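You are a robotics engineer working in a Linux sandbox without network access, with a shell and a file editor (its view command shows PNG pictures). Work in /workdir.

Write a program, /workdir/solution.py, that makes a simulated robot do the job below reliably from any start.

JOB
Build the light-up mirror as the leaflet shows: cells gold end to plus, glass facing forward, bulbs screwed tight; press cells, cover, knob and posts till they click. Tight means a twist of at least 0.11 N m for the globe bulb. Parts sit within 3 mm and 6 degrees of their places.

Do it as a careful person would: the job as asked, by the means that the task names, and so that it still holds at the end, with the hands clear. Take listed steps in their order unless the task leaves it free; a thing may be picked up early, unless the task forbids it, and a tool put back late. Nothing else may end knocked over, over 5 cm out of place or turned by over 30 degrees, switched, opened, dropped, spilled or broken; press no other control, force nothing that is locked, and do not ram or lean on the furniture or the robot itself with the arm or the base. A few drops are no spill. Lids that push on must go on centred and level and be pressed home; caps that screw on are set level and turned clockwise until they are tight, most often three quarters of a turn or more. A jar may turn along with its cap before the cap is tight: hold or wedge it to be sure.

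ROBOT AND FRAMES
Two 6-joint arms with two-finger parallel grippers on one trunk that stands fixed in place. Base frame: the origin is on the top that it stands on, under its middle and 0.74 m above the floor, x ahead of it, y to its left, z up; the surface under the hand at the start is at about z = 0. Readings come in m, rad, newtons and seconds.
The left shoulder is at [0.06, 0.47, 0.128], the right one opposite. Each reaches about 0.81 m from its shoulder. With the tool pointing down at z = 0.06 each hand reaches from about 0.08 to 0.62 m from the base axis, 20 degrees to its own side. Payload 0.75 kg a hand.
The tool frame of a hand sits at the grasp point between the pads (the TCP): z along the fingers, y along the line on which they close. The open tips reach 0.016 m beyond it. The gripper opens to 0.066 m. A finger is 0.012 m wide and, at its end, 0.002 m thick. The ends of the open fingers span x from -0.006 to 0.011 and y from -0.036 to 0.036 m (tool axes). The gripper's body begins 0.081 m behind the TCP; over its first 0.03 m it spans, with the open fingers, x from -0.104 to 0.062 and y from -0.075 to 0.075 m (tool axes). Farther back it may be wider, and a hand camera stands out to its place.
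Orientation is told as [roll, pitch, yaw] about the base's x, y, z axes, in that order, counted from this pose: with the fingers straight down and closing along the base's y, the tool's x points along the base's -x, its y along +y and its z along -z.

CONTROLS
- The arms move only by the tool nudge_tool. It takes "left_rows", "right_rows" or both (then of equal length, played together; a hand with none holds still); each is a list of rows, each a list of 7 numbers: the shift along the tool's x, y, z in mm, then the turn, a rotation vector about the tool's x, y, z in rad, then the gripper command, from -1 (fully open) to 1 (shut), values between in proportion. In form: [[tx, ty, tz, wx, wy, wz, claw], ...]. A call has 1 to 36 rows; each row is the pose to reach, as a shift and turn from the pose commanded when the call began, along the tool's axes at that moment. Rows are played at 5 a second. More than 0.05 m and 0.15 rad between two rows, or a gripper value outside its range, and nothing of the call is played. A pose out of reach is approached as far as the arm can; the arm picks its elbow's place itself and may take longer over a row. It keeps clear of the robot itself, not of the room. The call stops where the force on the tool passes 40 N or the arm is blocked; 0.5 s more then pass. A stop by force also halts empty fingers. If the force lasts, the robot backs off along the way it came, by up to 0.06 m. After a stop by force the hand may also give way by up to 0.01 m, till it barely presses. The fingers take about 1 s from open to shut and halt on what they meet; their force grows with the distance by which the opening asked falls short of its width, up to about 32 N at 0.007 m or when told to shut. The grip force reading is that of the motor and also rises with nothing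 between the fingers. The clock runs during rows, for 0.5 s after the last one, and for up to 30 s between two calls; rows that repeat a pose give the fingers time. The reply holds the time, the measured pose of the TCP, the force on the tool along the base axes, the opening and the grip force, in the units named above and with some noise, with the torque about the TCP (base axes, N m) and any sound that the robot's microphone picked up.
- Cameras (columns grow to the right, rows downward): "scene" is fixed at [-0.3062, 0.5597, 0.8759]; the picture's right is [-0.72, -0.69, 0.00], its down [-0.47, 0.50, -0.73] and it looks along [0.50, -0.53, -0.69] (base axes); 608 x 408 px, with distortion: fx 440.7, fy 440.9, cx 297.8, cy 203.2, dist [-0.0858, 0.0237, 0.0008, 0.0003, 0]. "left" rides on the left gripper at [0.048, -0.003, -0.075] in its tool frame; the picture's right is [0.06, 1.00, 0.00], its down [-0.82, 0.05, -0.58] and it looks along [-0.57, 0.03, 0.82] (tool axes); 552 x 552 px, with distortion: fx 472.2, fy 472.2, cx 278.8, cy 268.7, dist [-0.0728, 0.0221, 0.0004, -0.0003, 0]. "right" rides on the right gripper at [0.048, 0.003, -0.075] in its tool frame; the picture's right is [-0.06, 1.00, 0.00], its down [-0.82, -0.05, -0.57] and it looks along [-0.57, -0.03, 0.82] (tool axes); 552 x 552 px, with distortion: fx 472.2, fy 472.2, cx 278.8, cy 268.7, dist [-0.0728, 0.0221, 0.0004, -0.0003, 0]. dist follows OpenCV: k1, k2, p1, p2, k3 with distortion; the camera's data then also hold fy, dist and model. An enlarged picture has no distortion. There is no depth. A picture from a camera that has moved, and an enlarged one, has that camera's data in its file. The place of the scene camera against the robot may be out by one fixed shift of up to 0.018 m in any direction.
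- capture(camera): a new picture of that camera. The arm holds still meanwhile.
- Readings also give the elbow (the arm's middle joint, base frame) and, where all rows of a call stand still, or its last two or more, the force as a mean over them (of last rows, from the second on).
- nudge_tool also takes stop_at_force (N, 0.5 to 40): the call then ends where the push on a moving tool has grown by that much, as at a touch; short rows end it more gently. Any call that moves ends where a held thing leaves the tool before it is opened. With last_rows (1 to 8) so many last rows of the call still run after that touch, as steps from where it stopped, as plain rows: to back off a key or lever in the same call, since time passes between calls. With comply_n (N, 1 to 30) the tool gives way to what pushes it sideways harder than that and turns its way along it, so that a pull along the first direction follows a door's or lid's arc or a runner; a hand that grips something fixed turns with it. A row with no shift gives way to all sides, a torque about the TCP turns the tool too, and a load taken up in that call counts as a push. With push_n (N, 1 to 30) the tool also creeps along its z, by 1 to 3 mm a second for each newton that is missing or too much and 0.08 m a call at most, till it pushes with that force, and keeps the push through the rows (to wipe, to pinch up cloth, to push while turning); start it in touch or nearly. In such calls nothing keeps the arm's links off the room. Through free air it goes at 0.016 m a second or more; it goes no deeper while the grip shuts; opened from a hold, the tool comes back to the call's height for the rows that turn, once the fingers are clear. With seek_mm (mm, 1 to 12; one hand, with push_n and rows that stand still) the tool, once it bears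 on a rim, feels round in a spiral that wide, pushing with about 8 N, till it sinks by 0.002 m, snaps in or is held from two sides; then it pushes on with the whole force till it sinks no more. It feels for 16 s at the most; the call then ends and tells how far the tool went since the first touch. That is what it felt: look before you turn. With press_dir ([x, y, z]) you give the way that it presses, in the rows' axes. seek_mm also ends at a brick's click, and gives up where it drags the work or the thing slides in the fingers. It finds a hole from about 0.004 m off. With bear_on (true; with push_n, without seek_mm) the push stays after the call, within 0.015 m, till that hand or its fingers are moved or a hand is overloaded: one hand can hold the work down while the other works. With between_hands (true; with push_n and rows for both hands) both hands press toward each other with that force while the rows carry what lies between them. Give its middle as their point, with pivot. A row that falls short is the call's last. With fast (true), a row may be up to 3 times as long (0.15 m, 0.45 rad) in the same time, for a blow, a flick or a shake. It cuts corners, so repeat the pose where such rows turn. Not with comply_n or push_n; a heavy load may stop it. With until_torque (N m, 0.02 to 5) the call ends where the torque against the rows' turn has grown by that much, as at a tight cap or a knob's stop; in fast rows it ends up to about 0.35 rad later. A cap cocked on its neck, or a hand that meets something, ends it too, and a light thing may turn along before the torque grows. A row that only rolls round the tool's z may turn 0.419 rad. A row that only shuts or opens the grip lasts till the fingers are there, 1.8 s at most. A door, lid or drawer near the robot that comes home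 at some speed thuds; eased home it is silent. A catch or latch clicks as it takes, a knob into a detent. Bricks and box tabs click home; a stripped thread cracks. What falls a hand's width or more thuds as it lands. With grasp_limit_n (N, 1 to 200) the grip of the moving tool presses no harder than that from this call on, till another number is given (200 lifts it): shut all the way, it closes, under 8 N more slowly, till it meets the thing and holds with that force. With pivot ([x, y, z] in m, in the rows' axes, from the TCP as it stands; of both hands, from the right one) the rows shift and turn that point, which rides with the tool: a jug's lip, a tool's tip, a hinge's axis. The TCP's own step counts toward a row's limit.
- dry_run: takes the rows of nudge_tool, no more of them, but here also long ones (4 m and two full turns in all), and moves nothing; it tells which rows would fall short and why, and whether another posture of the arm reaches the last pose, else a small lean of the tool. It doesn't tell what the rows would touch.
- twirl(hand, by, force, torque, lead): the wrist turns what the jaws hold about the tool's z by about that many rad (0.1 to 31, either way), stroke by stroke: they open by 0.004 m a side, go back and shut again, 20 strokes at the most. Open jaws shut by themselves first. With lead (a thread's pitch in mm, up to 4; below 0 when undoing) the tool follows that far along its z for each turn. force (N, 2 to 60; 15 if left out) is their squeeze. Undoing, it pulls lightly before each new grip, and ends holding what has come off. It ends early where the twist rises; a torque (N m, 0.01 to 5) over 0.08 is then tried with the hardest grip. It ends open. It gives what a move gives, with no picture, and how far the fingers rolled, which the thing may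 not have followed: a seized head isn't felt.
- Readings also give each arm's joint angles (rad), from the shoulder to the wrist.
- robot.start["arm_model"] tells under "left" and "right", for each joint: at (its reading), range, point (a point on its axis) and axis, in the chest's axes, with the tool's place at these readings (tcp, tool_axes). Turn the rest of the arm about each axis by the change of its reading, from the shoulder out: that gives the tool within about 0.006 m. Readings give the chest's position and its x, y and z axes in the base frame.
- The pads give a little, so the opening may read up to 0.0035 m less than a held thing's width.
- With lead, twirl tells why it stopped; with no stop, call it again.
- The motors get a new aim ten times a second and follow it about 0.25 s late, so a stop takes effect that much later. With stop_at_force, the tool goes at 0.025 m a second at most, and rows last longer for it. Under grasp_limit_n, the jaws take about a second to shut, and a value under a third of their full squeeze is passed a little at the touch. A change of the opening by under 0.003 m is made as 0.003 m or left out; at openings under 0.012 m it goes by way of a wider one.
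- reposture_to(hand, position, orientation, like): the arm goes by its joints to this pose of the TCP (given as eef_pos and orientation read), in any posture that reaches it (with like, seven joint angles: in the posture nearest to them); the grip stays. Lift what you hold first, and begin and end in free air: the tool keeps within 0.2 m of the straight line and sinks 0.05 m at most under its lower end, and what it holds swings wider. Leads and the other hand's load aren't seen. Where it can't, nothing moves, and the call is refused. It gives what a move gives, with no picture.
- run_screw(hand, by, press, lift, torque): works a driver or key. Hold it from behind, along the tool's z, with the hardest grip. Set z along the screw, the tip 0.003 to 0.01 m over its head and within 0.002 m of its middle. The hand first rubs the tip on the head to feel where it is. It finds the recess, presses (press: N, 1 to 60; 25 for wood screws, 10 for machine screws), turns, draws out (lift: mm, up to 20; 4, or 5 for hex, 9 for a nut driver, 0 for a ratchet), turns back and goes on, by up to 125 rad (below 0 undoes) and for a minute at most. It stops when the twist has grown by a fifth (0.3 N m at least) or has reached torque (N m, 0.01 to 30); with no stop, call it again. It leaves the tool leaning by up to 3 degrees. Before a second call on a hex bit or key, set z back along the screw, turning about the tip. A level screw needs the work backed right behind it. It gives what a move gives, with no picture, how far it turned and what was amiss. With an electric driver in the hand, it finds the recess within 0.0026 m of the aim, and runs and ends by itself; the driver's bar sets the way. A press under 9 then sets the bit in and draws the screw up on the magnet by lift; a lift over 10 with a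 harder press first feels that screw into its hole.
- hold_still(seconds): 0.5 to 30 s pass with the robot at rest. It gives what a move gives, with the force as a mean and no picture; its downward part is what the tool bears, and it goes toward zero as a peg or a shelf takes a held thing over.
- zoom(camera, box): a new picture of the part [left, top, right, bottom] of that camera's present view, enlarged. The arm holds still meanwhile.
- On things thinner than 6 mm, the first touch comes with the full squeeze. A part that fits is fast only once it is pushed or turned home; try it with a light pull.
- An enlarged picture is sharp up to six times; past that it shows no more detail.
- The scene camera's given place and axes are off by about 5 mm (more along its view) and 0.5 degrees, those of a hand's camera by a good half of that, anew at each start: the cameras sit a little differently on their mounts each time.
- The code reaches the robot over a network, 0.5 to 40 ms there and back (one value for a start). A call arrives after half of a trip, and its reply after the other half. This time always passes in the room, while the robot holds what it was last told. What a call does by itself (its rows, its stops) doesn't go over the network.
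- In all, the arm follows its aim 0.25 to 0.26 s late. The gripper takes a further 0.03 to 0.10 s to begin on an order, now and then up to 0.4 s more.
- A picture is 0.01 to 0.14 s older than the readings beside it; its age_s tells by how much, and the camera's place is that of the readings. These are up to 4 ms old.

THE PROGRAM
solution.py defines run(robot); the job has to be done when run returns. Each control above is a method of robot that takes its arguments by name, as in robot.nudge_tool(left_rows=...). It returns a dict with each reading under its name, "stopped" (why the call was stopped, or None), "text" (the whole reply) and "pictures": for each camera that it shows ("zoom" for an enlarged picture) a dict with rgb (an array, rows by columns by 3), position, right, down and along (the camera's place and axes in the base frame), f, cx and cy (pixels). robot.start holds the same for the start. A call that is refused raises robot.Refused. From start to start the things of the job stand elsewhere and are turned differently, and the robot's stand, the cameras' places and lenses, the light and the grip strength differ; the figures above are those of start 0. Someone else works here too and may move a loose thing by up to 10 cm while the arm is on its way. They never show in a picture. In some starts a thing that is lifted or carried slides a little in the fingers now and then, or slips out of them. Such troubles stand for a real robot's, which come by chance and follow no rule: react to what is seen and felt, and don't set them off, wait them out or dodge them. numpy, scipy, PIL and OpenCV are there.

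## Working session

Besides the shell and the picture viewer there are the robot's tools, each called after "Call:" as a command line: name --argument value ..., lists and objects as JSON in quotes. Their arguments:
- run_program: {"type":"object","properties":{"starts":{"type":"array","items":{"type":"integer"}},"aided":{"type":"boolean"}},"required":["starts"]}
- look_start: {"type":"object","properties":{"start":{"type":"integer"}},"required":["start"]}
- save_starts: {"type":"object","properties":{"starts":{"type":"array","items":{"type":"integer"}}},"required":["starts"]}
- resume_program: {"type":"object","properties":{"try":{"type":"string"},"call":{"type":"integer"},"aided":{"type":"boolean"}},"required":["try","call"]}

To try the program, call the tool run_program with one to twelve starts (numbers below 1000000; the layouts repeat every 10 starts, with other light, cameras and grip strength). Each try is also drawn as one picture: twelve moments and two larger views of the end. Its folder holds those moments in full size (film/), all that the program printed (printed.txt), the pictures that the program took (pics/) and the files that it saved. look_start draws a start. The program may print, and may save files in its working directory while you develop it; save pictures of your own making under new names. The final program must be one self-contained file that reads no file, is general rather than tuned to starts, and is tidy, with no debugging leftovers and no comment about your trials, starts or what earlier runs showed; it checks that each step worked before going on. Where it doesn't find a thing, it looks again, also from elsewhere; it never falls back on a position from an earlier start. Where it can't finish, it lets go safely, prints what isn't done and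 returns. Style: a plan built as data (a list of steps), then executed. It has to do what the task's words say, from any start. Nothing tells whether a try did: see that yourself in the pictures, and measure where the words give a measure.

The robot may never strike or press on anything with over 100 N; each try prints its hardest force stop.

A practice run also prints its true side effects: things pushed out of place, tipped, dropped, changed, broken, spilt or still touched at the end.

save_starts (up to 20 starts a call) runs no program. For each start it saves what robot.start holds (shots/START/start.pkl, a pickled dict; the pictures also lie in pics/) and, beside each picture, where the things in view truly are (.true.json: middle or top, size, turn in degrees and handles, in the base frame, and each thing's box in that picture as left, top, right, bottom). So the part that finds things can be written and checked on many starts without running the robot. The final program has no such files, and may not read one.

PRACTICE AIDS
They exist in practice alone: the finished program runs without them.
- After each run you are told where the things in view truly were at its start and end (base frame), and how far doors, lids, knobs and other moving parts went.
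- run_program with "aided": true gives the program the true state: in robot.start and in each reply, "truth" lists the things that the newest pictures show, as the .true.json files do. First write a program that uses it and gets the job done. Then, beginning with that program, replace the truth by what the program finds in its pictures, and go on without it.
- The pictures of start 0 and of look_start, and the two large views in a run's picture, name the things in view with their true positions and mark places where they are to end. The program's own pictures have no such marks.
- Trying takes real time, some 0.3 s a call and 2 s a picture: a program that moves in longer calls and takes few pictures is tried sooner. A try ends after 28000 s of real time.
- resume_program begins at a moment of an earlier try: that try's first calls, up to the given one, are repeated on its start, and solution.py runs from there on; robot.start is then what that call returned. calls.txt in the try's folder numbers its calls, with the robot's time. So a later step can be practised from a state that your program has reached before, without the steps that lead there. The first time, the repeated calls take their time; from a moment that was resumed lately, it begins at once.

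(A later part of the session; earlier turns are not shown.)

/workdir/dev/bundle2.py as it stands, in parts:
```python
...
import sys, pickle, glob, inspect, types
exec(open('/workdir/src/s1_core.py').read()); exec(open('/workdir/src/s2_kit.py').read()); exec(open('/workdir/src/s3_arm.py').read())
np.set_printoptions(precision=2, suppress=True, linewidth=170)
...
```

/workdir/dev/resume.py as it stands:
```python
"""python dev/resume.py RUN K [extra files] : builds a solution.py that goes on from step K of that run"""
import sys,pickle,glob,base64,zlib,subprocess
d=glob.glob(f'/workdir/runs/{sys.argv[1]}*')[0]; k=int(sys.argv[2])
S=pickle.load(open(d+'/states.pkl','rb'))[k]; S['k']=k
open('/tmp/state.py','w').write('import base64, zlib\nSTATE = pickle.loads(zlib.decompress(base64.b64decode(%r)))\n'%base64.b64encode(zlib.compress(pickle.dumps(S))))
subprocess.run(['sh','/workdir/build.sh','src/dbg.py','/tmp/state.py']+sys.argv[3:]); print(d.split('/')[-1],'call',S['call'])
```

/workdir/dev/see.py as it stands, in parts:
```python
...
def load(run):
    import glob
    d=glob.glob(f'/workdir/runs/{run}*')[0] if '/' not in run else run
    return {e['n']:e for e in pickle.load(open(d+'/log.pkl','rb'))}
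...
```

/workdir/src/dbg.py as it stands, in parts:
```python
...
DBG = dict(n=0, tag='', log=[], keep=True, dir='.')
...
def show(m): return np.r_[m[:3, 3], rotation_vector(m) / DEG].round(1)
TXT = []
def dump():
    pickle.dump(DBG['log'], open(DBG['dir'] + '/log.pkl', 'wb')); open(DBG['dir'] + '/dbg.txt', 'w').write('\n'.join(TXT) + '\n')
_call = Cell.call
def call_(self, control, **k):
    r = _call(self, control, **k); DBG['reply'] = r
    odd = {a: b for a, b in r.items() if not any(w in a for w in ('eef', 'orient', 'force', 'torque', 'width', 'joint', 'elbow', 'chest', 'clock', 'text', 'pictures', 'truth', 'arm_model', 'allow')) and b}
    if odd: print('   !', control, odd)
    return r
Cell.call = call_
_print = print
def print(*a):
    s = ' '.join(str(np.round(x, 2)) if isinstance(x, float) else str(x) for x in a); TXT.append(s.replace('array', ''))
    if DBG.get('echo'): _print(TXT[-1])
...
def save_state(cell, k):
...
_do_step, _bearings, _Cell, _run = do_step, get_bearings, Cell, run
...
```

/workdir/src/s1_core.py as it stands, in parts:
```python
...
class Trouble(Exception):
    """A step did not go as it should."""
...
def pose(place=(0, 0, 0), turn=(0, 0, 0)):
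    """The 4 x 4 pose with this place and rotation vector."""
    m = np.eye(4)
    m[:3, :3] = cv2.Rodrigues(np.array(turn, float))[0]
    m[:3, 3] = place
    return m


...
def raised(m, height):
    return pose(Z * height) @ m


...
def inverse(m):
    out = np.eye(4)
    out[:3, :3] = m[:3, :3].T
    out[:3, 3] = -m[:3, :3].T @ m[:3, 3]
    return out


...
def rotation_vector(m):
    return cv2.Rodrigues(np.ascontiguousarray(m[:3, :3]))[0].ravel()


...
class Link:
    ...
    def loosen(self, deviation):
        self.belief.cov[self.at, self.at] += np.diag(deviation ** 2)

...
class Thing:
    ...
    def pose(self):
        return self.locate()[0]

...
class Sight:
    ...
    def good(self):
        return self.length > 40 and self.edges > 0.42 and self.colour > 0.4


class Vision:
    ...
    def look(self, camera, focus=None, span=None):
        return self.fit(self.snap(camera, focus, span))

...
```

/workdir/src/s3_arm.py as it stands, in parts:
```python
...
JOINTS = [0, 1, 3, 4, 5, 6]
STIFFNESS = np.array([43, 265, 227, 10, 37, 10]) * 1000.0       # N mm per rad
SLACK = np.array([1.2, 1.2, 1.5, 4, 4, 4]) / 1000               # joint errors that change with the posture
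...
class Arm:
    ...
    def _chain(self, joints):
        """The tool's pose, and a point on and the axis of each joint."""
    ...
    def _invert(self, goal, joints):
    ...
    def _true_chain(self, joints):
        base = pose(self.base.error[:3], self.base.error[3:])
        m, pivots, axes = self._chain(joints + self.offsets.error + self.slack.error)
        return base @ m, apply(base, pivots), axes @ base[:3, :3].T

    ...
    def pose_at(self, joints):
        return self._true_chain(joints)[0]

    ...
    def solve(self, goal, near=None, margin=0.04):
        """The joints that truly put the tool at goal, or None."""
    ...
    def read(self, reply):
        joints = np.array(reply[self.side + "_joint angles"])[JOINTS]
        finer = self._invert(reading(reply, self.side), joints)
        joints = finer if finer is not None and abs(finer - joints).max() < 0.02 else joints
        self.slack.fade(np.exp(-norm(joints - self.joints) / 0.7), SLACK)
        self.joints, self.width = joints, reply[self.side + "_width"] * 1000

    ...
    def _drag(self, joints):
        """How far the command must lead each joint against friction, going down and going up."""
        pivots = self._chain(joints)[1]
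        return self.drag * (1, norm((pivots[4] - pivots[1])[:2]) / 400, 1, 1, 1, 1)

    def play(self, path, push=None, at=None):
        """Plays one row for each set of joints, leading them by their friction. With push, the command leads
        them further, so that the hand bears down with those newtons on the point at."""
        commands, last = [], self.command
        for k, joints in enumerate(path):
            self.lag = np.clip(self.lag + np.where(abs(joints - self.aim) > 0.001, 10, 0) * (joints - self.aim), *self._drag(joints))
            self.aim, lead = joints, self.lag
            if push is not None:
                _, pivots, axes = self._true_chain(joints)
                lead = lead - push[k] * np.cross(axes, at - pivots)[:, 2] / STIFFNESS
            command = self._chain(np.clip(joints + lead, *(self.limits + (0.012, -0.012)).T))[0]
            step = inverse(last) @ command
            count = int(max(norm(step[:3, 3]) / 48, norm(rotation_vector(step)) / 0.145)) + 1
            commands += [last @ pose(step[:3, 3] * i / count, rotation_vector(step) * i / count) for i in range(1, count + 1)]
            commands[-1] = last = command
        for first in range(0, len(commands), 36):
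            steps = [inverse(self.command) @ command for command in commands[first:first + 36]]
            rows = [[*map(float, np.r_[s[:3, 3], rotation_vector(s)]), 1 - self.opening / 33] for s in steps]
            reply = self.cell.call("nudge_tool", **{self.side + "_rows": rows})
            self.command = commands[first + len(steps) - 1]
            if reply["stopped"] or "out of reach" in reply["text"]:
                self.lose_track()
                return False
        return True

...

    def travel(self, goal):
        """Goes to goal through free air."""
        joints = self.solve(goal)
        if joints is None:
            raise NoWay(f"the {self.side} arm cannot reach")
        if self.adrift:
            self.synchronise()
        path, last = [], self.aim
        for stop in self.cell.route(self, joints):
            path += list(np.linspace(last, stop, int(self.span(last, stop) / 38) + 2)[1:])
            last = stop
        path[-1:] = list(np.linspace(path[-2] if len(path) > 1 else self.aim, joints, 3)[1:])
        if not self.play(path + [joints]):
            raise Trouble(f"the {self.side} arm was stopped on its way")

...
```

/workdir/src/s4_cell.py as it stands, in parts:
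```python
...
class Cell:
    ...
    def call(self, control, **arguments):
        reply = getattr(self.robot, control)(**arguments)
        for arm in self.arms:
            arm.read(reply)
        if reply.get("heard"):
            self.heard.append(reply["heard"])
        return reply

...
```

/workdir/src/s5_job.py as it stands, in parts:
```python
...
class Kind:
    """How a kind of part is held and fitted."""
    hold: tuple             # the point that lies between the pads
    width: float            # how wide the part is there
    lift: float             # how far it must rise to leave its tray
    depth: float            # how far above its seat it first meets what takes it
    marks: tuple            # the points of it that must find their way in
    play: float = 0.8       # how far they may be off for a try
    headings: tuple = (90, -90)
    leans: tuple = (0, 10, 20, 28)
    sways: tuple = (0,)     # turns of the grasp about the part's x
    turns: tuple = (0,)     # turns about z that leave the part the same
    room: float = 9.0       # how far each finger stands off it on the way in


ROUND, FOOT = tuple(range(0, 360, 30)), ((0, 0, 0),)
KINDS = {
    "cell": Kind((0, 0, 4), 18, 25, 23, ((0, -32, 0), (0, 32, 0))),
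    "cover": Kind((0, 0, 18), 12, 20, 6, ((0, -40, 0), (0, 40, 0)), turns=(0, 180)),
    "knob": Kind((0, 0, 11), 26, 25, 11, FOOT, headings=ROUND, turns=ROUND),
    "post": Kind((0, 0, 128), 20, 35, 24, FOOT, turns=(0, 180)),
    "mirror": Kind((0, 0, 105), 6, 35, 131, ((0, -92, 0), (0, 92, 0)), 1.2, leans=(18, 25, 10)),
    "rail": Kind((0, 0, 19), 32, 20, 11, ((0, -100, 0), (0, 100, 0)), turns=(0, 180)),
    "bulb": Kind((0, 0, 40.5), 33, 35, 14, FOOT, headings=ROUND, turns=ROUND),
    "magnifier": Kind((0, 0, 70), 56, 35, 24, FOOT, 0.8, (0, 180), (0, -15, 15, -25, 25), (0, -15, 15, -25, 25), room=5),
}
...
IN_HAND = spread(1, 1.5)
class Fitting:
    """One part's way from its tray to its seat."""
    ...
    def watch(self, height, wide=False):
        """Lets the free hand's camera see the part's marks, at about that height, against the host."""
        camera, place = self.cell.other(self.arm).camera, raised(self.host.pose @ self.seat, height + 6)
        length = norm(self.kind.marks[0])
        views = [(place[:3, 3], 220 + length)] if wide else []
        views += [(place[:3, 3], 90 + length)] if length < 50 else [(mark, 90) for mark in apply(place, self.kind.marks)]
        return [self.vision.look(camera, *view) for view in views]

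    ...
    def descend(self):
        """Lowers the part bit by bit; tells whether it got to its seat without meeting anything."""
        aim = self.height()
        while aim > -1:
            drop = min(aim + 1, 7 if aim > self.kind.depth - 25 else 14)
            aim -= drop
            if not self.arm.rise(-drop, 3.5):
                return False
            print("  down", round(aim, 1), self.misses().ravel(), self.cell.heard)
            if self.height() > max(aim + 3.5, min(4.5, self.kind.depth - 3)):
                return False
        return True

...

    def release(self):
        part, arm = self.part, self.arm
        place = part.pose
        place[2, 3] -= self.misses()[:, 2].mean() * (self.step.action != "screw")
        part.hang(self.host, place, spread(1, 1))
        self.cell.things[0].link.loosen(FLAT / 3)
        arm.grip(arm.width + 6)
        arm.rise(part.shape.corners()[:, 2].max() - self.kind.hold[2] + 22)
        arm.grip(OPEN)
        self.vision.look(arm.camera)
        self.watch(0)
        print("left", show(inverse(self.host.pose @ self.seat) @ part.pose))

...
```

```bash
cd /workdir; cat > dev/txt.sh <<'E'
#!/bin/sh
# txt.sh RUN [from-pattern] : dbg text without picture lines
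f=$(ls -d /workdir/runs/$1* | head -1)/dbg.txt
sed -n "/${2:-==}/,\$p" $f | grep -v '^  #' | grep -v '^  File\|^    [ a-zA-Z~^]\|^Traceback' | sed 's/  */ /g' | cut -c1-${3:-150}
E
chmod +x dev/txt.sh; dev/txt.sh 012_start0; dev/txt.sh 012_start2; tail -12 runs/012_start0/dbg.txt | head -1; grep '^  #' runs/012_start0/dbg.txt | tail -2
```

```text
== 0 cell call 39 109.9
grasp right 0/0 [ 0. 2.5 12. 127.3 -127.3 0. ] [-9.5 62. 15. 0. 0. 0. ]
 steady [-0.13 -2.23 -2.1 ] [-1.53 0.98 7.43 -0.81 -3.17 -4.33]
 steady [-0.15 -1.05 -1.23] [-2.79 3.15 1.31 3.7 1.84 -1.88]
 steady [-0.23 0.28 -0.73] [ 1.73 3.1 -0.67 -1.17 -0.76 6.45]
fetch miss [-0.34 0.18 -0.6 ]
at grasp [0.14 0.62 1.22]
width 16.6
held 16.6 [-0.1 0.7 1.1 -0.2 -0.3 -0.2]
held 16.6 [-0.1 1. 0.6 0.7 -0.3 -0. ]
held 16.6 [-0.1 0.9 0.8 0.4 -0.3 -0. ]
held 16.6 [-0.1 0.9 0.8 0.3 -0.3 -0.1]
 steady [-0.66 -0.33 -0.98 -0.83 -0.33 -1.11] [ 2.01 0.35 2.87 -1.97 -1.55 -0.32]
 steady [-0.14 -0.7 -1.29 -0. -0.7 -1.62] [-1.78 3.69 -1.8 4.29 4.07 -0.3 ]
hover [-0.17 -0.91 24.51 -0.06 -0.91 24.14]
 down 17.5 [ 0.33 -0.02 18.54 -0.06 -0.02 18.61] []
 down 10.5 [ 0.64 0.06 12.13 0.22 0.06 12.2 ] []
 down 3.5 [0.56 0.05 6.82 0.09 0.04 6.9 ] []
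 down -1.0 [0.7 0.17 5.1 0.23 0.16 5.24] []
stuck [0.59 0.14 5.13 0.09 0.14 5.25]
 steady [-0.44 -0.06 0.65 -0.39 -0.06 0.34] [ 1.75 3.22 -7.53 -2.69 8.75 2.96]
hover [-0.61 0.21 26.43 -0.66 0.21 26.2 ]
 down 19.4 [-0.04 0.78 19.35 -0.22 0.78 19.56] []
 down 12.4 [ 0.08 0.85 12.94 -0.14 0.85 13.16] []
 down 5.4 [0.42 0.11 6.09 0.16 0.11 6.25] []
 down -1.0 [ 0.16 -0.18 2.95 -0.17 -0.19 3.17] []
 ! nudge_tool {'heard': 'snap'}
press 6 [ 0.37 -0.06 -0.82 -0.12 -0.07 -0.48] ['snap'] [-3.8, -14.0, 10.4]
left [ 0.7 0.2 -0.1 -0. -0.2 0.4]
== 1 cell call 84 188.6
grasp right 0/0 [ 0. 2.5 12. 127.3 -127.3 0. ] [-40.5 62. 15. 0. 0. 0. ]
 steady [0.27 0.46 0.27] [-0.06 -4.31 2.52 0.09 -5.9 -3.45]
fetch miss [0.49 0.61 0.51]
at grasp [ 1.49 -0.04 -0.36]
width 16.6
held 16.6 [-0. -0.4 -1.4 0.3 -0. -0.1]
held 16.6 [-0. -0.2 -1.6 0.5 -0. 0.1]
held 16.6 [-0. -0.4 -1.2 0.4 -0. 0. ]
held 16.6 [-0. -0.3 -1.3 0.3 -0. 0. ]
 steady [ 0.89 0.09 -1.25 1.09 0.09 -1.28] [-2.94 2.71 -0.65 2.93 -1.33 -0.31]
 steady [ 0.78 -0.72 -2.03 0.5 -0.72 -2.32] [ 1.21 2.44 2.96 -6.67 -1.86 -1.87]
 steady [ 0.67 0.57 -0.57 0.5 0.57 -0.34] [ 0.41 -0.55 2.53 -3.49 -6.1 -1.56]
 steady [-0.36 0.7 1.44 -0.39 0.7 1.41] [ 0.53 1.97 -8.47 0.84 7. 0.01]
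hover [-0.3 0.76 27.48 -0.38 0.76 27.52]
 down 20.5 [-0.46 -0.24 20.15 -0.47 -0.24 20.2 ] []
 down 13.5 [-0.35 -0.45 12.13 -0.41 -0.45 12.17] []
 down 6.5 [-0.37 0.19 6.55 -0.47 0.19 6.84] []
 down -0.5 [-0.31 0.09 3.6 -0.56 0.09 3.95] []
 ! nudge_tool {'heard': 'snap'}
 down -1.0 [-0.49 0.27 0.57 -0.75 0.26 0.8 ] ['snap']
left [-0. 0.2 -0. -0. -0. 0.1]
== 2 cover call 122 264.5
grasp right 0/0 [ 0. 2.5 26. 127.3 -127.3 0. ] [-25. 62. 24. 0. 0. 0.]
 steady [0.48 0.79 1. ] [-2.79 -2.44 -1.36 1.78 -0.86 -4.43]
 steady [ 0.1 -0.7 0.13] [-1.54 -3.06 2.76 1.55 -0.66 -5.16]
fetch miss [-0.03 -0.68 0.18]
at grasp [ 0.18 0.16 -0.81]
width 10.8
held 10.8 [-0.1 -0.6 -1.5 -0.3 0.4 0. ]
held 10.8 [-0. -0.6 -1.6 -0.3 0.2 0. ]
held 10.8 [-0.1 -0.6 -1.4 0.5 0.8 0.4]
held 10.8 [-0.1 -0.6 -1.4 0.4 0.9 0.3]
 steady [-0.71 -0.36 -2.46 -0.26 -0.36 -2.87] [ 0.61 5.28 -0.63 0.22 0.39 6.21]
 steady [-0.52 0.1 -0.79 -0.82 0.1 -0.67] [-0.42 -0.17 2.82 4.09 -3.34 -4.96]
 steady [-0.8 0.3 0.47 -0.52 0.3 0.53] [ 1.44 -0.53 -0.75 -0.41 0.28 5.12]
 steady [-0.61 -0.82 -0.86 -0.33 -0.82 -1.13] [-0.66 0.65 2.24 3.02 0.95 2.25]
 steady [-0.55 0.22 0.53 -0.4 0.22 0.35] [ 2.52 1.77 -4.79 -3.93 4.47 5.18]
hover [-0.42 0.24 9.47 -0.52 0.24 9.35]
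 down 2.5 [ 0.07 0. 1.82 -0.12 -0. 1.92] []
 down -1.0 [ 0.03 0.14 0.7 -0.08 0.14 0.66] []
 ! nudge_tool {'heard': 'snap'}
press 6 [ 0.2 0.08 -0.82 -0.02 0.08 -0.47] ['snap'] [1.4, 11.1, 15.8]
left [-0.2 -0.2 0. 0.4 -0. -0.1]
== 3 knob call 160 342.6
grasp right 0/0 [ 0. 2.5 19. 127.3 -127.3 0. ] [-30. -30. 30.5 0. 0. 0. ]
 steady [1.39 0.78 0.32] [ -9. -0.92 -0.42 1.97 -3.92 -17.14]
 steady [ 0.85 0.03 -0.03] [-0.1 -3.42 2.57 -4.87 -4.23 4.04]
fetch miss [ 1.04 0.09 -0.14]
at grasp [ 0.54 -0.09 0.44]
width 25.0
held 25.0 [-0.1 -0.3 0.3 1.3 -0.3 0.2]
 _do_step(cell, holders, step); dump()
<run_path>.Trouble: it is not where it was

== 4 post call 39 105.4
grasp left 20/0 [ -0. 0.4 136.4 116.4 116.4 -20.5] [ 45. -100. 6. 0. 0. 0.]
 steady [-1.43 1.16 -2.93] [ 2.51 -0.49 9.15 -4.11 -3.56 -1.64]
 steady [-0.83 0.54 -1.53] [ 0.46 1.61 2.99 -0.58 1.48 5.02]
 steady [ 0.48 0.34 -0.24] [-0.72 2.51 -2.11 -2.35 2.55 -0.73]
fetch miss [ 0.7 0.52 -0.13]
at grasp [1.03 1.02 0.12]
width 19.0
held 19.0 [-0.3 1.6 0.1 0.5 0.1 0.1]
held 19.0 [-0.1 1.4 0.1 0.2 0.1 0.3]
held 19.0 [ 0. 0.4 0.2 -0.2 -0. 0.4]
held 19.0 [ 0.1 0.3 0.2 -0.2 -0. 0.3]
 steady [ 0.91 0.84 -2.68] [-1.89 -1.03 10.47 0.37 -7.52 -2.18]
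 steady [-0.03 0.09 0.34] [-1.51 3.32 -7.23 3.29 6.47 -5.01]
hover [-0.32 0.49 27.33]
 down 20.3 [-0.18 1.09 18.83] []
 down 13.3 [-0.2 0.55 14.03] []
 down 6.3 [-0.43 0.53 5.54] []
 down -0.7 [-0.1 0.28 1.25] []
 down -1.0 [-0.1 0.28 1.25] []
press 6 [-0.01 1.53 0.94] [] [0.0, -1.7, 1.3]
press 12 [0.36 6.17 0.62] [] [0.3, -4.0, 10.6]
press 18 [0.47 6.75 0.55] [] [-0.1, -6.1, 13.8]
press 24 [0.47 6.84 0.55] [] [-1.8, -1.1, 16.7]
press 30 [0.93 7.05 0.1 ] [] [-0.5, -5.8, 22.5]
press 36 [1.38 7.77 0.16] [] [-0.9, -4.9, 27.0]
 _do_step(cell, holders, step); dump()
<run_path>.Trouble: it did not click

    self.insert()
  #57 r  plinth:137/0.98/1.00 bulb t:1068/1.00/1.00 knob:671/0.82/0.81
  #58 r  plinth:450/0.91/1.00 frame :296/0.97/1.00 cover:714/0.82/0.98 knob:680/0.88/0.30! rail:189/1.00/1.00
```

```bash
cd /workdir; ls runs/012_start2/film runs/012_start2/pics | tail -30 | tr '\n' ' '; tail -22 runs/012_start2/calls.txt | tr '\n' ';'
```

```text
036_zoom.json 036_zoom.png 038_zoom.json 038_zoom.png 041_zoom.json 041_zoom.png 044_zoom.json 044_zoom.png 046_zoom.json 046_zoom.png 049_zoom.json 049_zoom.png 054_zoom.json 054_zoom.png 061_zoom.json 061_zoom.png 067_zoom.json 067_zoom.png 071_zoom.json 071_zoom.png 074_zoom.json 074_zoom.png 075_zoom.json 075_zoom.png 079_zoom.json 079_zoom.png 080_zoom.json 080_zoom.png 084_zoom.json 084_zoom.png 56 148.0 s nudge_tool;57 148.1 s zoom;58 148.6 s zoom;59 157.1 s nudge_tool;60 158.4 s nudge_tool;61 158.4 s zoom;62 159.6 s zoom;63 163.4 s nudge_tool;64 166.3 s nudge_tool;65 166.4 s zoom;66 168.1 s nudge_tool;67 169.4 s nudge_tool;68 170.8 s nudge_tool;69 172.1 s nudge_tool;70 173.0 s nudge_tool;71 174.6 s nudge_tool;72 176.1 s nudge_tool;73 177.6 s nudge_tool;74 179.2 s nudge_tool;75 180.7 s nudge_tool;76 182.2 s nudge_tool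;77 183.3 s nudge_tool;
```

View /workdir/runs/012_start2/film.png

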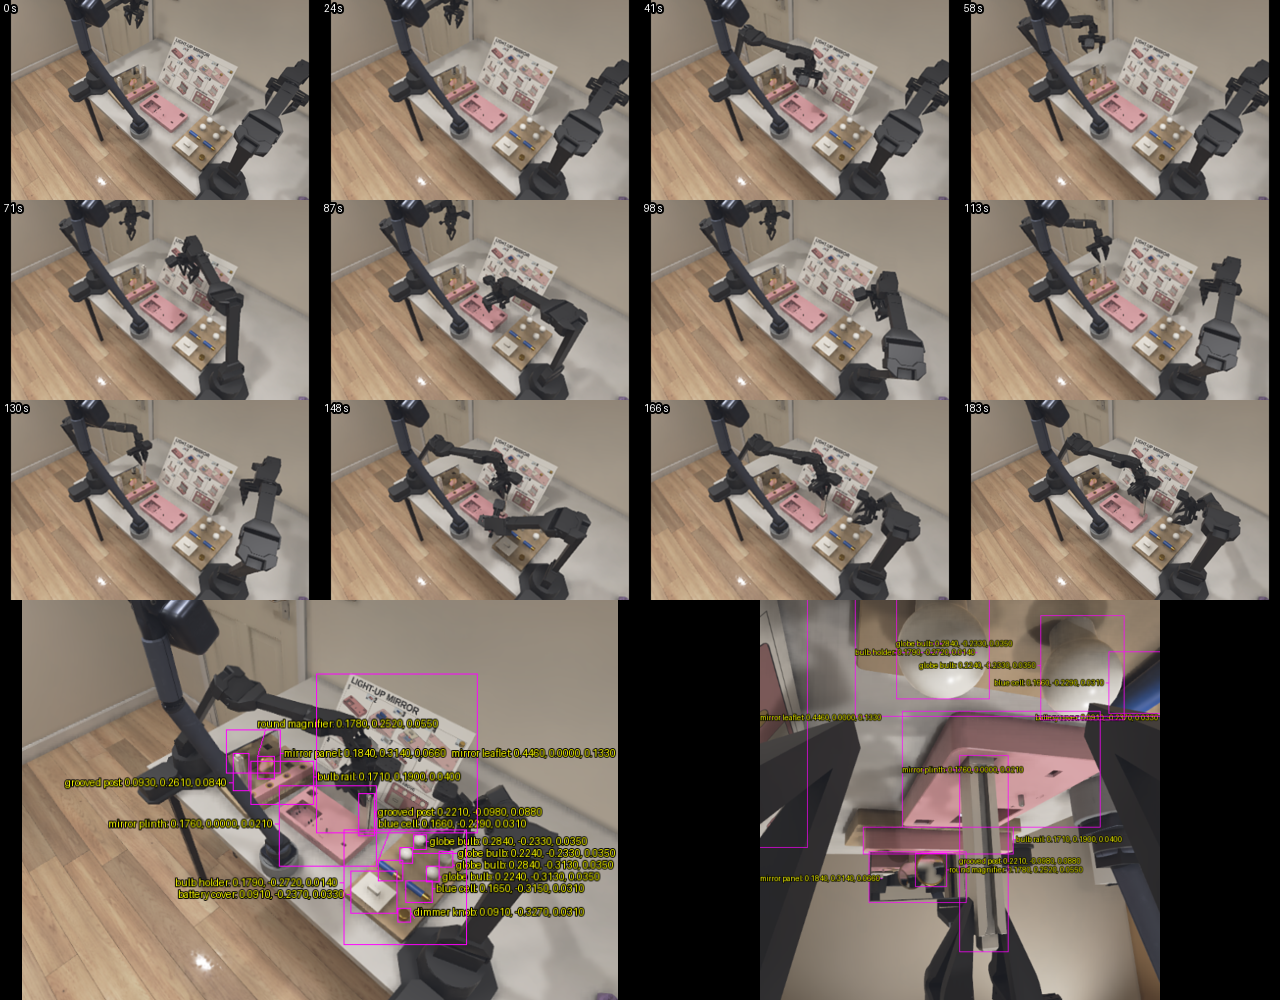

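```bash
cd /workdir; python - <<'E'
p='/workdir/src/dbg.py'; s=open(p).read()
s=s.replace("""    r = _call(self, control, **k); DBG['reply'] = r
""","""    r = _call(self, control, **k); DBG['reply'] = r
    for a in self.arms:
        if a.side + '_rows' in k and a.command is not None:
            row = k[a.side + '_rows'][-1]; _, piv, ax = a._chain(a.joints); m = a._chain(a.joints)[0]
            J = np.c_[np.cross(ax, m[:3, 3] - piv) / 1000, ax]
            DBG.setdefault('calls', []).append(dict(n=self.robot.n, tag=DBG['tag'], side=a.side, cmd=a._invert(a.command @ pose(row[:3], row[3:6]), a.joints), q=a.joints, aim=a.aim, rows=len(k[a.side + '_rows']),
                tau=J @ np.r_[r[a.side + '_ft_force'], r[a.side + '_wrist_torque']], F=r[a.side + '_ft_force'], J=J))
""")
s=s.replace("""def dump():
""","""def dump():
    pickle.dump(DBG.get('calls'), open(DBG['dir'] + '/calls.pkl', 'wb'))
""")
open(p,'w').write(s)
p='/workdir/src/s1_core.py'; s=open(p).read()
s=s.replace("self.edges > 0.42 and self.colour > 0.4","self.edges > (0.42 if self.colour > 0.4 else 0.72)")
open(p,'w').write(s)
E
cat > /tmp/x.py <<'E'
def press(self):
    arm, heard = self.arm, self.cell.heard
    self.part.link.loosen(IN_HAND); self.watch(0); self.vision.look(arm.camera); print('seen', show(inverse(self.host.pose @ self.seat) @ self.part.pose))
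    nominal = arm.pose_at(arm.aim); trim = np.zeros(6)
    for force in (3, 6, 6, 9, 9, 12, 12, 15, 18, 21, 24, 27, 30, 33):
        if heard: break
        goal = nominal.copy(); goal[2, 3] = arm.pose[2, 3]
        q = arm.solve(goal, arm.aim, 0.01)
        trim += 0.6 * (q - arm.joints)
        _, piv, ax = arm._true_chain(q)
        lead = arm.lag + trim - force * np.cross(ax, self.part.pose[:3, 3] - piv)[:, 2] / (STIFFNESS * (1, 1, 1, 1, 2, 1))
        c = arm._chain(q + lead)[0]; s = inverse(arm.command) @ c
        self.cell.call('nudge_tool', **{arm.side + '_rows': [[*map(float, np.r_[s[:3, 3], rotation_vector(s)] * k), 1] for k in (0.5, 1, 1, 1)]}); arm.command = c
        print('press', force, show(inverse(nominal) @ arm.pose), (arm.pose[:3, 3] - nominal[:3, 3]), heard, DBG['reply'][arm.side + '_ft_force'], (q - arm.joints) * 1000)
    self.part.link.loosen(IN_HAND * 2); self.watch(0); self.vision.look(arm.camera); print('seen', show(inverse(self.host.pose @ self.seat) @ self.part.pose))
    arm.play([arm.aim] * 3)
    if not heard: raise Trouble('no click')
Fitting.press = press
def only(robot): return (4, 5)
E
python dev/resume.py 012_start2 4 /tmp/x.py
```

```text
012_start2 call 39
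```

Call:
resume_program --try "012_start2" --call 39

```text
start 2: the program ran to its end; ended at 273 s after 94 calls; force stops 0; side effects: none; picture: runs/013_start2/film.png
truly, at the start (base frame, m): mirror panel middle [0.184, 0.314, 0.066], turned -6.0 degrees; bulb rail middle [0.171, 0.19, 0.04], turned -6.0 degrees; round magnifier middle [0.178, 0.252, 0.055], turned -6.0 degrees; blue cell middle [0.166, -0.229, 0.031], turned -90.0 degrees; blue cell middle [0.165, -0.315, 0.031], turned -90.0 degrees; battery cover middle [0.091, -0.237, 0.033], turned -90.0 degrees; dimmer knob middle [0.091, -0.327, 0.031], turned -90.0 degrees; grooved post middle [0.093, 0.261, 0.084], turned -96.0 degrees; grooved post middle [0.262, 0.243, 0.084], turned -96.0 degrees; globe bulb middle [0.224, -0.233, 0.035], turned -90.0 degrees; globe bulb middle [0.224, -0.313, 0.035], turned -90.0 degrees; globe bulb middle [0.284, -0.233, 0.035], turned -90.0 degrees; globe bulb middle [0.284, -0.313, 0.035], turned -90.0 degrees; bulb holder middle [0.179, -0.272, 0.014], turned -90.0 degrees; frame holder middle [0.178, 0.252, 0.012], turned -96.0 degrees
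truly, at the end (base frame, m): mirror panel middle [0.184, 0.314, 0.066], turned -6.0 degrees; bulb rail middle [0.171, 0.19, 0.04], turned -6.0 degrees; round magnifier middle [0.178, 0.252, 0.055], turned -6.0 degrees; blue cell middle [0.166, -0.229, 0.031], turned -90.0 degrees; blue cell middle [0.165, -0.315, 0.031], turned -90.0 degrees; battery cover middle [0.091, -0.237, 0.033], turned -90.0 degrees; dimmer knob middle [0.091, -0.327, 0.031], turned -90.0 degrees; grooved post middle [0.221, 0.1, 0.084], turned -90.0 degrees; grooved post middle [0.221, -0.1, 0.084], turned -90.0 degrees; globe bulb middle [0.224, -0.233, 0.035], turned -90.0 degrees; globe bulb middle [0.224, -0.313, 0.035], turned -90.0 degrees; globe bulb middle [0.284, -0.233, 0.035], turned -90.0 degrees; globe bulb middle [0.284, -0.313, 0.035], turned -90.0 degrees; mirror plinth middle [0.176, 0.0, 0.021], turned -90.0 degrees; bulb holder middle [0.179, -0.272, 0.014], turned -90.0 degrees; frame holder middle [0.178, 0.252, 0.012], turned -96.0 degrees
real 226 pics 28
```

```bash
cd /workdir; dev/txt.sh 013 | grep -v steady; python - <<'E'
import pickle,numpy as np
np.set_printoptions(precision=2,suppress=True,linewidth=170)
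C=pickle.load(open('runs/013_start2/calls.pkl','rb'))
for side in ('left','right'):
    c=[x for x in C if x['side']==side]; e=np.array([x['cmd']-x['q'] for x in c]); t=np.array([x['tau'] for x in c])
    for j in range(6):
        A=np.c_[e[:,j],np.ones(len(e))]; k,res=np.linalg.lstsq(A,t[:,j],rcond=None)[:2]
        print(side,j,len(e),k,'rms',np.sqrt(res/len(e)),'range mrad',e[:,j].min()*1000//1,e[:,j].max()*1000//1, 'corr', np.corrcoef(e[:,j],t[:,j])[0,1].round(2))
E
```

```text
== 4 post call 39 None
grasp left 20/0 [ -0. 0.4 136.4 116.4 116.4 -20.5] [ 45. -100. 6. 0. 0. 0.]
fetch miss [ 0.11 0.42 -0.6 ]
at grasp [1.4 0.57 0.13]
width 19.0
held 19.0 [ 0.6 2.3 -0.1 0.8 -0.3 0.7]
held 19.0 [ 0.6 2. -0. 0.5 -0.3 0.9]
held 19.0 [ 0.7 1.3 -0.1 0.2 -0.3 0.7]
held 19.0 [ 0.7 1.2 -0.1 0.2 -0.3 0.5]
hover [-0.45 -0.12 25.2 ]
 down 18.2 [-0.15 0.27 18.32] []
 down 11.2 [-0.2 -0.04 11.14] []
 down 4.2 [-0.16 0.73 3.57] []
 down -1.0 [-0.24 0.06 1.44] []
seen [ 0.2 0.1 1.3 -0. -0.3 0.3]
press 3 [ 0.4 -0.7 -1.1 -0.1 -0. 0.1] [-0.66 0.73 0.87] [] [-0.6, -0.6, -3.2] [-1.66 5.12 -8.99 2.79 5.16 0.15]
press 6 [ 0.8 -0.8 -0.9 -0.1 0. 0.4] [-0.77 1.03 0.57] [] [1.4, -4.7, 0.1] [ -1.48 5.61 -10.65 2.15 5.21 5.34]
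press 6 [ 1.7 -0.7 -2.5 0. 0.7 0.4] [-0.75 2.42 1.75] [] [-5.8, 15.0, -4.3] [ -1.21 2.38 2.28 4.24 -15.49 4.26]
press 9 [ 1.5 -0.6 -1.4 -0.1 0.5 -0.1] [-0.65 1.92 0.84] [] [-0.7, -2.0, 6.6] [-2.02 2. -4.42 6.23 -5.81 -6. ]
press 9 [ 1.3 -0.4 -1.2 -0.1 0.4 -0.1] [-0.46 1.61 0.73] [] [-0.9, -0.3, 7.2] [-1.61 2.14 -2.43 5.47 -6.03 -5.58]
press 12 [ 0.7 -0.1 -0.9 -0.2 0.3 0. ] [-0.16 1.01 0.62] [] [-5.0, 13.4, 5.1] [-1.51 1.01 -0.94 5.68 -4.15 -2.85]
press 12 [-0.1 0.1 -0.7 -0.1 0.3 0.1] [0.14 0.19 0.72] [] [-6.0, 15.0, 3.7] [-0.67 -2.59 5.84 3.37 -6.93 0.35]
press 15 [-0.9 0.2 -0.2 -0.3 -0.1 0.2] [ 0.25 -0.82 0.49] [] [0.9, -8.6, 16.9] [-1.57 -1.33 1.11 4.81 3.41 0.98]
press 18 [-0.7 0.2 -0.2 -0.3 -0.3 0.2] [ 0.23 -0.62 0.48] [] [-2.5, 2.1, 14.8] [-1.13 2.07 -4.76 3.5 8.69 2.01]
press 21 [-0.7 0.1 -0.2 -0.3 -0.2 0.1] [ 0.14 -0.62 0.39] [] [-1.9, -0.3, 17.1] [-1.81 0.72 -2.21 5.26 5.87 -1.19]
 ! nudge_tool {'heard': 'snap'}
press 24 [ 0.5 -0.4 0.4 -0.2 0.1 0.1] [-0.36 0.29 -0.58] ['snap'] [-4.3, 8.0, 15.0] [-2.04 0.69 -3.95 4.97 2.29 -1.02]
seen [-0.2 0.4 -0. 0.1 0.2 0.3]
left [-0.1 0.5 0.3 0.1 0.1 0.3]
== 5 post call 91 195.8
grasp left 0/0 [ 0. -2.5 136. 127.3 127.3 0. ] [ 45. 100. 6. 0. 0. 0.]
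fetch miss [ 0.23 -0.48 -0.04]
at grasp [ 0.38 0.09 -0.45]
width 19.0
held 19.0 [ 0.8 0.7 -1.2 0.3 -0.3 0.5]
held 19.0 [ 0.8 0.6 -1.3 0.3 -0.3 0.6]
held 19.0 [ 0.4 0.9 -1.2 0.4 -0.2 0.3]
hover [ 0.22 -0.35 27.05]
 down 20.1 [ 0.29 -0.08 19.77] []
 down 13.1 [ 0.25 -0.84 13.05] []
 down 6.1 [ 0.33 -0.2 5.69] []
 down -0.9 [ 0.29 -0.97 1.27] []
 down -1.0 [ 0.38 -1.65 1.15] []
seen [ 0.5 -0.5 1. 0.3 0. -0.3]
press 3 [-0.8 -0.2 -2.3 -0.3 -0.2 0.1] [-0.21 -0.82 2.28] [] [-1.5, 0.9, 6.2] [-2.92 1.73 -2.14 3.49 6.4 -2.13]
press 6 [-0.1 -0.3 -2.1 -0.2 -0. 0.3] [-0.32 -0.12 2.1 ] [] [-0.7, -1.2, 9.9] [-2.34 0.87 -1.84 3.12 2.51 1.61]
press 6 [ 0.5 0.1 -1.9 0.1 -0. -0. ] [0.05 0.47 1.91] [] [-1.4, 1.8, 10.5] [ 1.34 0.86 -1.86 -1.61 0.54 1.5 ]
 ! nudge_tool {'heard': 'snap'}
press 9 [ 0.4 -0.3 -0.8 0.2 0.1 -0. ] [-0.26 0.37 0.83] ['snap'] [-1.6, 2.8, 12.6] [ 1.07 -1.45 -1.71 -2.69 0.07 1.53]
seen [-0. 0.1 -0.2 -0.1 0. -0.4]
left [ 0.2 0.1 -0.2 -0.1 0. 0.1]
left 0 61 [-74.79   0.01] rms [0.27] range mrad -15.0 4.0 corr -0.73
left 1 61 [-123.89   -2.41] rms [2.08] range mrad -42.0 31.0 corr -0.69
left 2 61 [-240.83   -2.16] rms [2.02] range mrad -19.0 13.0 corr -0.59
left 3 61 [-22.62   0.13] rms [0.21] range mrad -12.0 10.0 corr -0.42
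left 4 61 [-15.82  -0.33] rms [1.71] range mrad -11.0 15.0 corr -0.05
left 5 61 [1.78 0.01] rms [0.04] range mrad -12.0 8.0 corr 0.16
right 0 5 [-166.31    0.06] rms [0.27] range mrad -4.0 1.0 corr -0.73
right 1 5 [-122.01   -0.8 ] rms [0.62] range mrad -15.0 1.0 corr -0.78
right 2 5 [-149.52   -1.46] rms [0.68] range mrad -22.0 1.0 corr -0.89
right 3 5 [ 2.32 -0.06] rms [0.34] range mrad -6.0 7.0 corr 0.04
right 4 5 [113.67   0.45] rms [0.49] range mrad -7.0 6.0 corr 0.71
right 5 5 [-4.48 -0.  ] rms [0.08] range mrad -11.0 5.0 corr -0.33
```

```bash
cd /workdir; python - <<'E'
p='/workdir/src/s3_arm.py'; s=open(p).read()
s=s.replace("np.array([43, 265, 227, 10, 37, 10])","np.array([43, 265, 227, 15, 74, 10])")
a=s.index("    def play(self"); b=s.index("            command = self._chain(np.clip")
s=s[:a]+'''    def play(self, path, leads=None):
        """Plays one row for each set of joints. The command leads them by their friction, and further by leads."""
        commands, last = [], self.command
        for k, joints in enumerate(path):
            turn = joints - self.aim
            self.aim, self.lag = joints, np.clip(self.lag + 10 * turn * (abs(turn) > 0.001), *self._drag(joints))
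            lead = self.lag + (0 if leads is None else leads[k])
'''+s[b:]
s=s.replace('''    def travel(self''','''    def bear_down(self, at, until):
        """Bears down ever harder on the point at, without straying sideways, until that function is true."""
        place, trim, lead = self.pose_at(self.aim), np.zeros(6), np.zeros(6)
        for force in range(6, 49, 3):
            joints = self.solve(raised(place, self.pose[2, 3] - place[2, 3]), self.aim, 0.0)
            if until(force) or joints is None:
                break
            _, pivots, axes = self._true_chain(joints)
            trim += 0.5 * (joints - self.joints)
            before, lead = lead, joints - self.aim + trim - force * np.cross(axes, at - pivots)[:, 2] / STIFFNESS
            if not self.play([self.aim] * 4, [(before + lead) / 2] + [lead] * 3):
                return
            print("press", force, self.pose[:3, 3] - place[:3, 3], self.cell.heard, DBG['reply'][self.side + "_ft_force"])
        self.play([self.aim] * 3, [lead / 2, 0, 0])

    def travel(self''')
open(p,'w').write(s)
p='/workdir/src/s5_job.py'; s=open(p).read()
a=s.index("    def press(self"); b=s.index("    def release(self")
s=s[:a]+'''    def press(self):
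        self.arm.bear_down(self.part.pose[:3, 3], lambda force: self.cell.heard)
        if not self.cell.heard:
            raise Trouble("it did not click")

'''+s[b:]
s=s.replace("max(aim + 3.5, min(4.5, self.kind.depth - 3))","max(aim + 3.5, self.kind.shy)")
s=s.replace("while aim > -1:\n            drop = min(aim + 1,","while aim > -0.9:\n            drop = min(aim + 1,")
s=s.replace("    play: float = 0.8 ","    shy: float = 3.0        # how far above its seat it may stop before it is pressed\n    play: float = 0.8 ")
s=s.replace("((0, -32, 0), (0, 32, 0))),","((0, -32, 0), (0, 32, 0)), 7),").replace("35, 24, FOOT, turns","35, 24, FOOT, 6, turns").replace("(0, 92, 0)), 1.2,","(0, 92, 0)), play=1.2,").replace("FOOT, 0.8, (0, 180)","FOOT, 3, 0.8, (0, 180)")
s=s.replace('35, 14, FOOT, headings','35, 14, FOOT, 8, headings')
open(p,'w').write(s)
p='/workdir/src/dbg.py'; s=open(p).read()
s=s.replace("_do_step(cell, holders, step); dump()","_do_step(cell, holders, step); save_state(cell, k + 1); dump()")
open(p,'w').write(s)
E
sed -n '38,41p;90,92p' runs/013_start2/calls.txt; wc -l runs/013_start2/calls.txt; python dev/resume.py 013 5
```

```text
38 98.5 s zoom
39 105.4 s nudge_tool
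40 106.5 s nudge_tool
41 109.5 s nudge_tool
90 195.8 s zoom
91 196.9 s zoom
92 201.5 s nudge_tool
133 runs/013_start2/calls.txt
013_start2 call 91
```

Call:
resume_program --try "013_start2" --call 91

```text
start 2: the program ran to its end; ended at 793 s after 274 calls; force stops 0; side effects: none; picture: runs/014_start2/film.png
truly, at the start (base frame, m): mirror panel middle [0.184, 0.314, 0.066], turned -6.0 degrees; bulb rail middle [0.171, 0.19, 0.04], turned -6.0 degrees; round magnifier middle [0.178, 0.252, 0.055], turned -6.0 degrees; blue cell middle [0.166, -0.229, 0.031], turned -90.0 degrees; blue cell middle [0.165, -0.315, 0.031], turned -90.0 degrees; battery cover middle [0.091, -0.237, 0.033], turned -90.0 degrees; dimmer knob middle [0.091, -0.327, 0.031], turned -90.0 degrees; grooved post middle [0.093, 0.261, 0.084], turned -96.0 degrees; grooved post middle [0.262, 0.243, 0.084], turned -96.0 degrees; globe bulb middle [0.224, -0.233, 0.035], turned -90.0 degrees; globe bulb middle [0.224, -0.313, 0.035], turned -90.0 degrees; globe bulb middle [0.284, -0.233, 0.035], turned -90.0 degrees; globe bulb middle [0.284, -0.313, 0.035], turned -90.0 degrees; bulb holder middle [0.179, -0.272, 0.014], turned -90.0 degrees; frame holder middle [0.178, 0.252, 0.012], turned -96.0 degrees
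truly, at the end (base frame, m): mirror panel middle [0.223, 0.001, 0.09], turned -89.0 degrees; bulb rail middle [0.144, 0.018, 0.055], turned -97.0 degrees; round magnifier middle [0.177, 0.252, 0.055], turned -6.0 degrees; blue cell middle [0.165, -0.23, 0.031], turned -91.0 degrees; blue cell middle [0.164, -0.316, 0.031], turned -91.0 degrees; battery cover middle [0.091, -0.238, 0.033], turned -91.0 degrees; dimmer knob middle [0.09, -0.328, 0.031], turned -91.0 degrees; grooved post middle [0.221, 0.102, 0.084], turned -89.0 degrees; grooved post middle [0.224, -0.098, 0.084], turned -89.0 degrees; globe bulb middle [0.121, 0.114, 0.047], turned 84.0 degrees; globe bulb middle [0.331, -0.18, 0.013], turned -18.0 degrees; globe bulb middle [0.284, -0.235, 0.035], turned -91.0 degrees; globe bulb middle [0.283, -0.315, 0.035], turned -91.0 degrees; mirror plinth middle [0.177, 0.001, 0.021], turned -89.0 degrees; mirror leaflet middle [0.446, 0.0, 0.133], turned -90.0 degrees; bulb holder middle [0.178, -0.274, 0.014], turned -91.0 degrees
EXC 9bulb Trouble('it is not where it was')
real 928 pics 85
```

```bash
cd /workdir; dev/txt.sh 014 | grep -v 'steady\|fetch miss\|at grasp' | head -120
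```

```text
== 5 post call 91 None
grasp left 0/0 [ 0. -2.5 136. 127.3 127.3 0. ] [ 45. 100. 6. 0. 0. 0.]
width 19.0
held 19.0 [ 0.6 0.1 -0.1 0. -0.3 0.8]
held 19.0 [ 0.7 0.1 -0.2 0. -0.3 0.9]
held 19.0 [ 0.4 0.3 -0.2 0.1 -0.1 0.5]
hover [ 0.07 -0.6 25.94]
 down 18.9 [ 0.12 -0.7 20.23] []
 down 11.9 [ 0.48 -0.54 13.44] []
 down 4.9 [ 0.84 -0.59 5.83] []
 down -1.0 [ 0.52 -0.69 1.43] []
press 6 [ 0.13 -0.3 0.97] [] [-1.7, 3.1, 10.2]
 ! nudge_tool {'heard': 'snap'}
press 9 [-0.07 0. -0. ] ['snap'] [-0.6, 0.4, 13.3]
left [ 0.2 0.1 -0.2 -0. -0.1 0.5]
== 6 mirror call 123 253.8
grasp left 18/0 [ -0. 0.1 113.4 117.6 117.6 -18.6] [45. 0. 30. 0. 0. 0.]
width 5.0
held 5.0 [-0.6 2.8 0.7 1. 0.3 0.1]
held 5.0 [-0.6 4.4 1.9 2.5 0.3 0.1]
held 5.0 [-0.1 2.8 0.3 1. 0.1 0. ]
held 5.0 [ 0.3 3.1 0.2 1.1 -0.1 0.1]
hover [ -0.34 -0.21 133.01 -0.83 -0.22 133.72]
 down 126.7 [ 1.89 -0.29 126.71 0.49 -0.3 125.89] []
 down 119.7 [ 0.52 -0.51 119.36 -0.52 -0.51 118.52] []
 down 112.7 [ -0.03 0.07 113.43 -0.4 0.07 112.56] []
 down 105.7 [ -0.33 0.48 105.21 -0.71 0.48 104.7 ] []
 down 91.7 [-0.16 -0.04 91.16 -0.55 -0.04 90.62] []
 down 77.7 [ 0.09 0.01 78.49 -0.42 0.01 77.55] []
 down 63.7 [ 0.34 -0.01 66.37 0.26 -0.01 65.4 ] []
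 down 49.7 [-0. 0.06 53.72 -0.08 0.05 52.36] []
stuck [-0.48 1. 53.45 -0.57 1. 52.52]
hover [ -0.3 0.45 132.95 0.36 0.45 132.97]
 down 126.0 [ 0.1 0.17 125.95 0.56 0.17 126.33] []
 down 119.0 [ 0.19 0.26 119.83 0.65 0.26 120.19] []
 down 112.0 [ -0.01 0.94 112.9 0.81 0.94 113.24] []
 down 105.0 [ -0.31 0.64 104.98 0.5 0.64 105.3 ] []
 down 91.0 [-0.04 0.62 91.36 0.94 0.62 91.64] []
 down 77.0 [ 0.33 -0.19 78.53 0.93 -0.19 78.61] []
 down 63.0 [ 0.29 -0.19 63.82 0.7 -0.19 63.88] []
 down 49.0 [ 0.53 -1.05 53.27 1.01 -1.05 52.57] []
stuck [-0.56 -0.23 53.25 0.46 -0.23 52.89]
hover [ 0.59 -0.07 133.57 1.34 -0.07 133.67]
 down 126.7 [ 0.69 1.05 127.11 1.02 1.05 127.21] []
 down 119.7 [ 1.13 0.55 120.79 1.74 0.55 120.87] []
 down 112.7 [ 0.5 -0.45 114.56 1.52 -0.46 114.45] []
 down 105.7 [ 0.1 -0.44 106.82 1.09 -0.44 106.71] []
 down 91.7 [ 0.28 0.11 92.28 1.22 0.1 92.34] []
 down 77.7 [ 0.54 -0.5 78.33 1.44 -0.5 78.01] []
 down 63.7 [ 0.41 -0.07 65.8 1.28 -0.07 65.48] []
 down 49.7 [ 0.51 -0.69 52.25 1.29 -0.69 51.37] []
 down 35.7 [-1.06 0.03 36.42 -0.39 0.03 35.17] []
 down 21.7 [ 0.07 0.48 18.27 0.79 0.48 18.67] []
 down 7.7 [0.57 0.23 3.72 1.22 0.23 4.47] []
 down -1.0 [ 0.99 -2.01 0.71 1.78 -2.01 -0.21] []
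left [ 2.4 -2. -1.2 0.2 -1. -0.5]
== 7 rail call 195 375.3
grasp left 0/0 [ 0. -2.5 27. 127.3 127.3 0. ] [ 45. 0. 149.7 0. 0. 0. ]
width 31.8
held 31.8 [-0.1 0.3 -0.1 1. -0.1 -0.1]
held 31.5 [ 0.1 -0. 4. 0.8 -0.3 -0. ]
held 31.5 [-0.3 -0.1 4. 0.7 0.9 -0.1]
held 31.5 [-0.2 -0.1 3.9 0.5 0.5 -0. ]
hover [-0.05 -0.59 13.71 -0.19 -0.59 13.82]
 down 6.8 [ 0.23 -0.52 6.89 0.11 -0.52 6.97] []
 down -0.2 [ 0.37 -0.65 2.31 0.27 -0.65 1.16] []
 down -1.0 [ 0.24 -0.02 2.51 0.13 -0.03 0.74] []
left [-0.1 -0.7 0.4 -0.7 0.3 -0. ]
== 8 bulb call 231 441.7
grasp right 28/0 [ -0.8 -1.3 48.7 -77.3 133.9 19.3] [ 0. 90. 16. 0. 0. 30.]
width 31.0
held 31.0 [-1. -1.7 1. -1.6 1.1 0.2]
held 31.0 [-1.5 -2.3 1.2 -2.3 1.7 0.2]
held 31.0 [-1.3 -2.1 1.1 -1.9 1.4 0.2]
held 31.0 [-1.3 -2.1 1.1 -1.9 1.4 0.2]
hover [ 0.13 -0.54 16.24]
 down 9.2 [ 0.85 -0.72 15.29] []
stuck [ 0.87 -0.77 15.25]
hover [-0.54 0.24 15.39]
 down 8.4 [-0.27 1.53 12.98] []
stuck [-0.28 1.51 12.98]
hover [-0.22 -0.7 16.01]
 down 9.0 [ 0.35 0.64 13.41] []
stuck [ 0.34 0.61 13.39]
held 31.0 [-1.3 -2. 1. -1.7 1.4 0.2]
hover [ 0.05 -0.42 16.31]
 down 9.3 [-0.11 -0.36 11.51] []
 down 2.3 [0.49 0.9 9.83] []
stuck [0.67 0.54 9.75]
hover [ 0.44 -1.12 16.29]
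hover [-0.93 -0.08 16.53]
 down 9.5 [-0.29 0.19 10.45] []
 down 2.5 [0.47 0.98 7.56] []
 down -1.0 [0.55 1.36 7.55] []
left [ 1.2 1.7 8.1 0.4 -0.8 0.1]
 ! twirl {'stopped': 'the arm has no room for the strokes', 'fingers rolled': 4.66, 'strokes': 7}
twirl the arm has no room for the strokes clock: 664.6
left_eef_pos: [0.2161, 0.0875, 0.2214]
left_orientation: [0.005, 0.033, 2.262]
left_ft_force: [0.4, -1.8, 1.5]
left_wrist_torque: [0.1, -0.03, 0.0]
left_width: 0.0315
left_gripper_force: 12.2
left_joint angles: [1.185, 0.159, 0.0, 1.393, -0.005, 1.557, -2.838]
left_elbow: [0.1001, 0.3722, 0.4151]
right_eef_pos: [0.2828, -0.3792, 0.2927]
right_orientation: [-0.063, -0.026, 0.534]
right_ft_force: [0.7, 0.4, -0.5]
right_wrist_torque: [0.04, 0.01, 0.02]
right_width: 0.066
right_gripper_force: 0.1
right_joint angles: [0.438, -0.389, 0.0, 1.747, -0.061, 1.754, -0.11]
right_elbow: [0.006 [ 0.7 -0. 1.8 -0.6 0.5 162.6]
screwed [ 2. 1.4 7.9 0.5 -0.8 0.1]
== 9 bulb call 313 668.1
grasp right 10/0 [ 0.5 0.9 48.8 -85.6 148.2 7.5] [ 0. 30. 16. 0. 0. 30.]
width 31.0
held 31.0 [-0.9 -0.7 0.1 -0.9 1.2 0.1]
held 31.0 [-1.2 -0.7 0.1 -0.6 1.4 0.1]
held 31.0 [-1.2 -0.7 0.1 -0.6 1.4 0.1]
```

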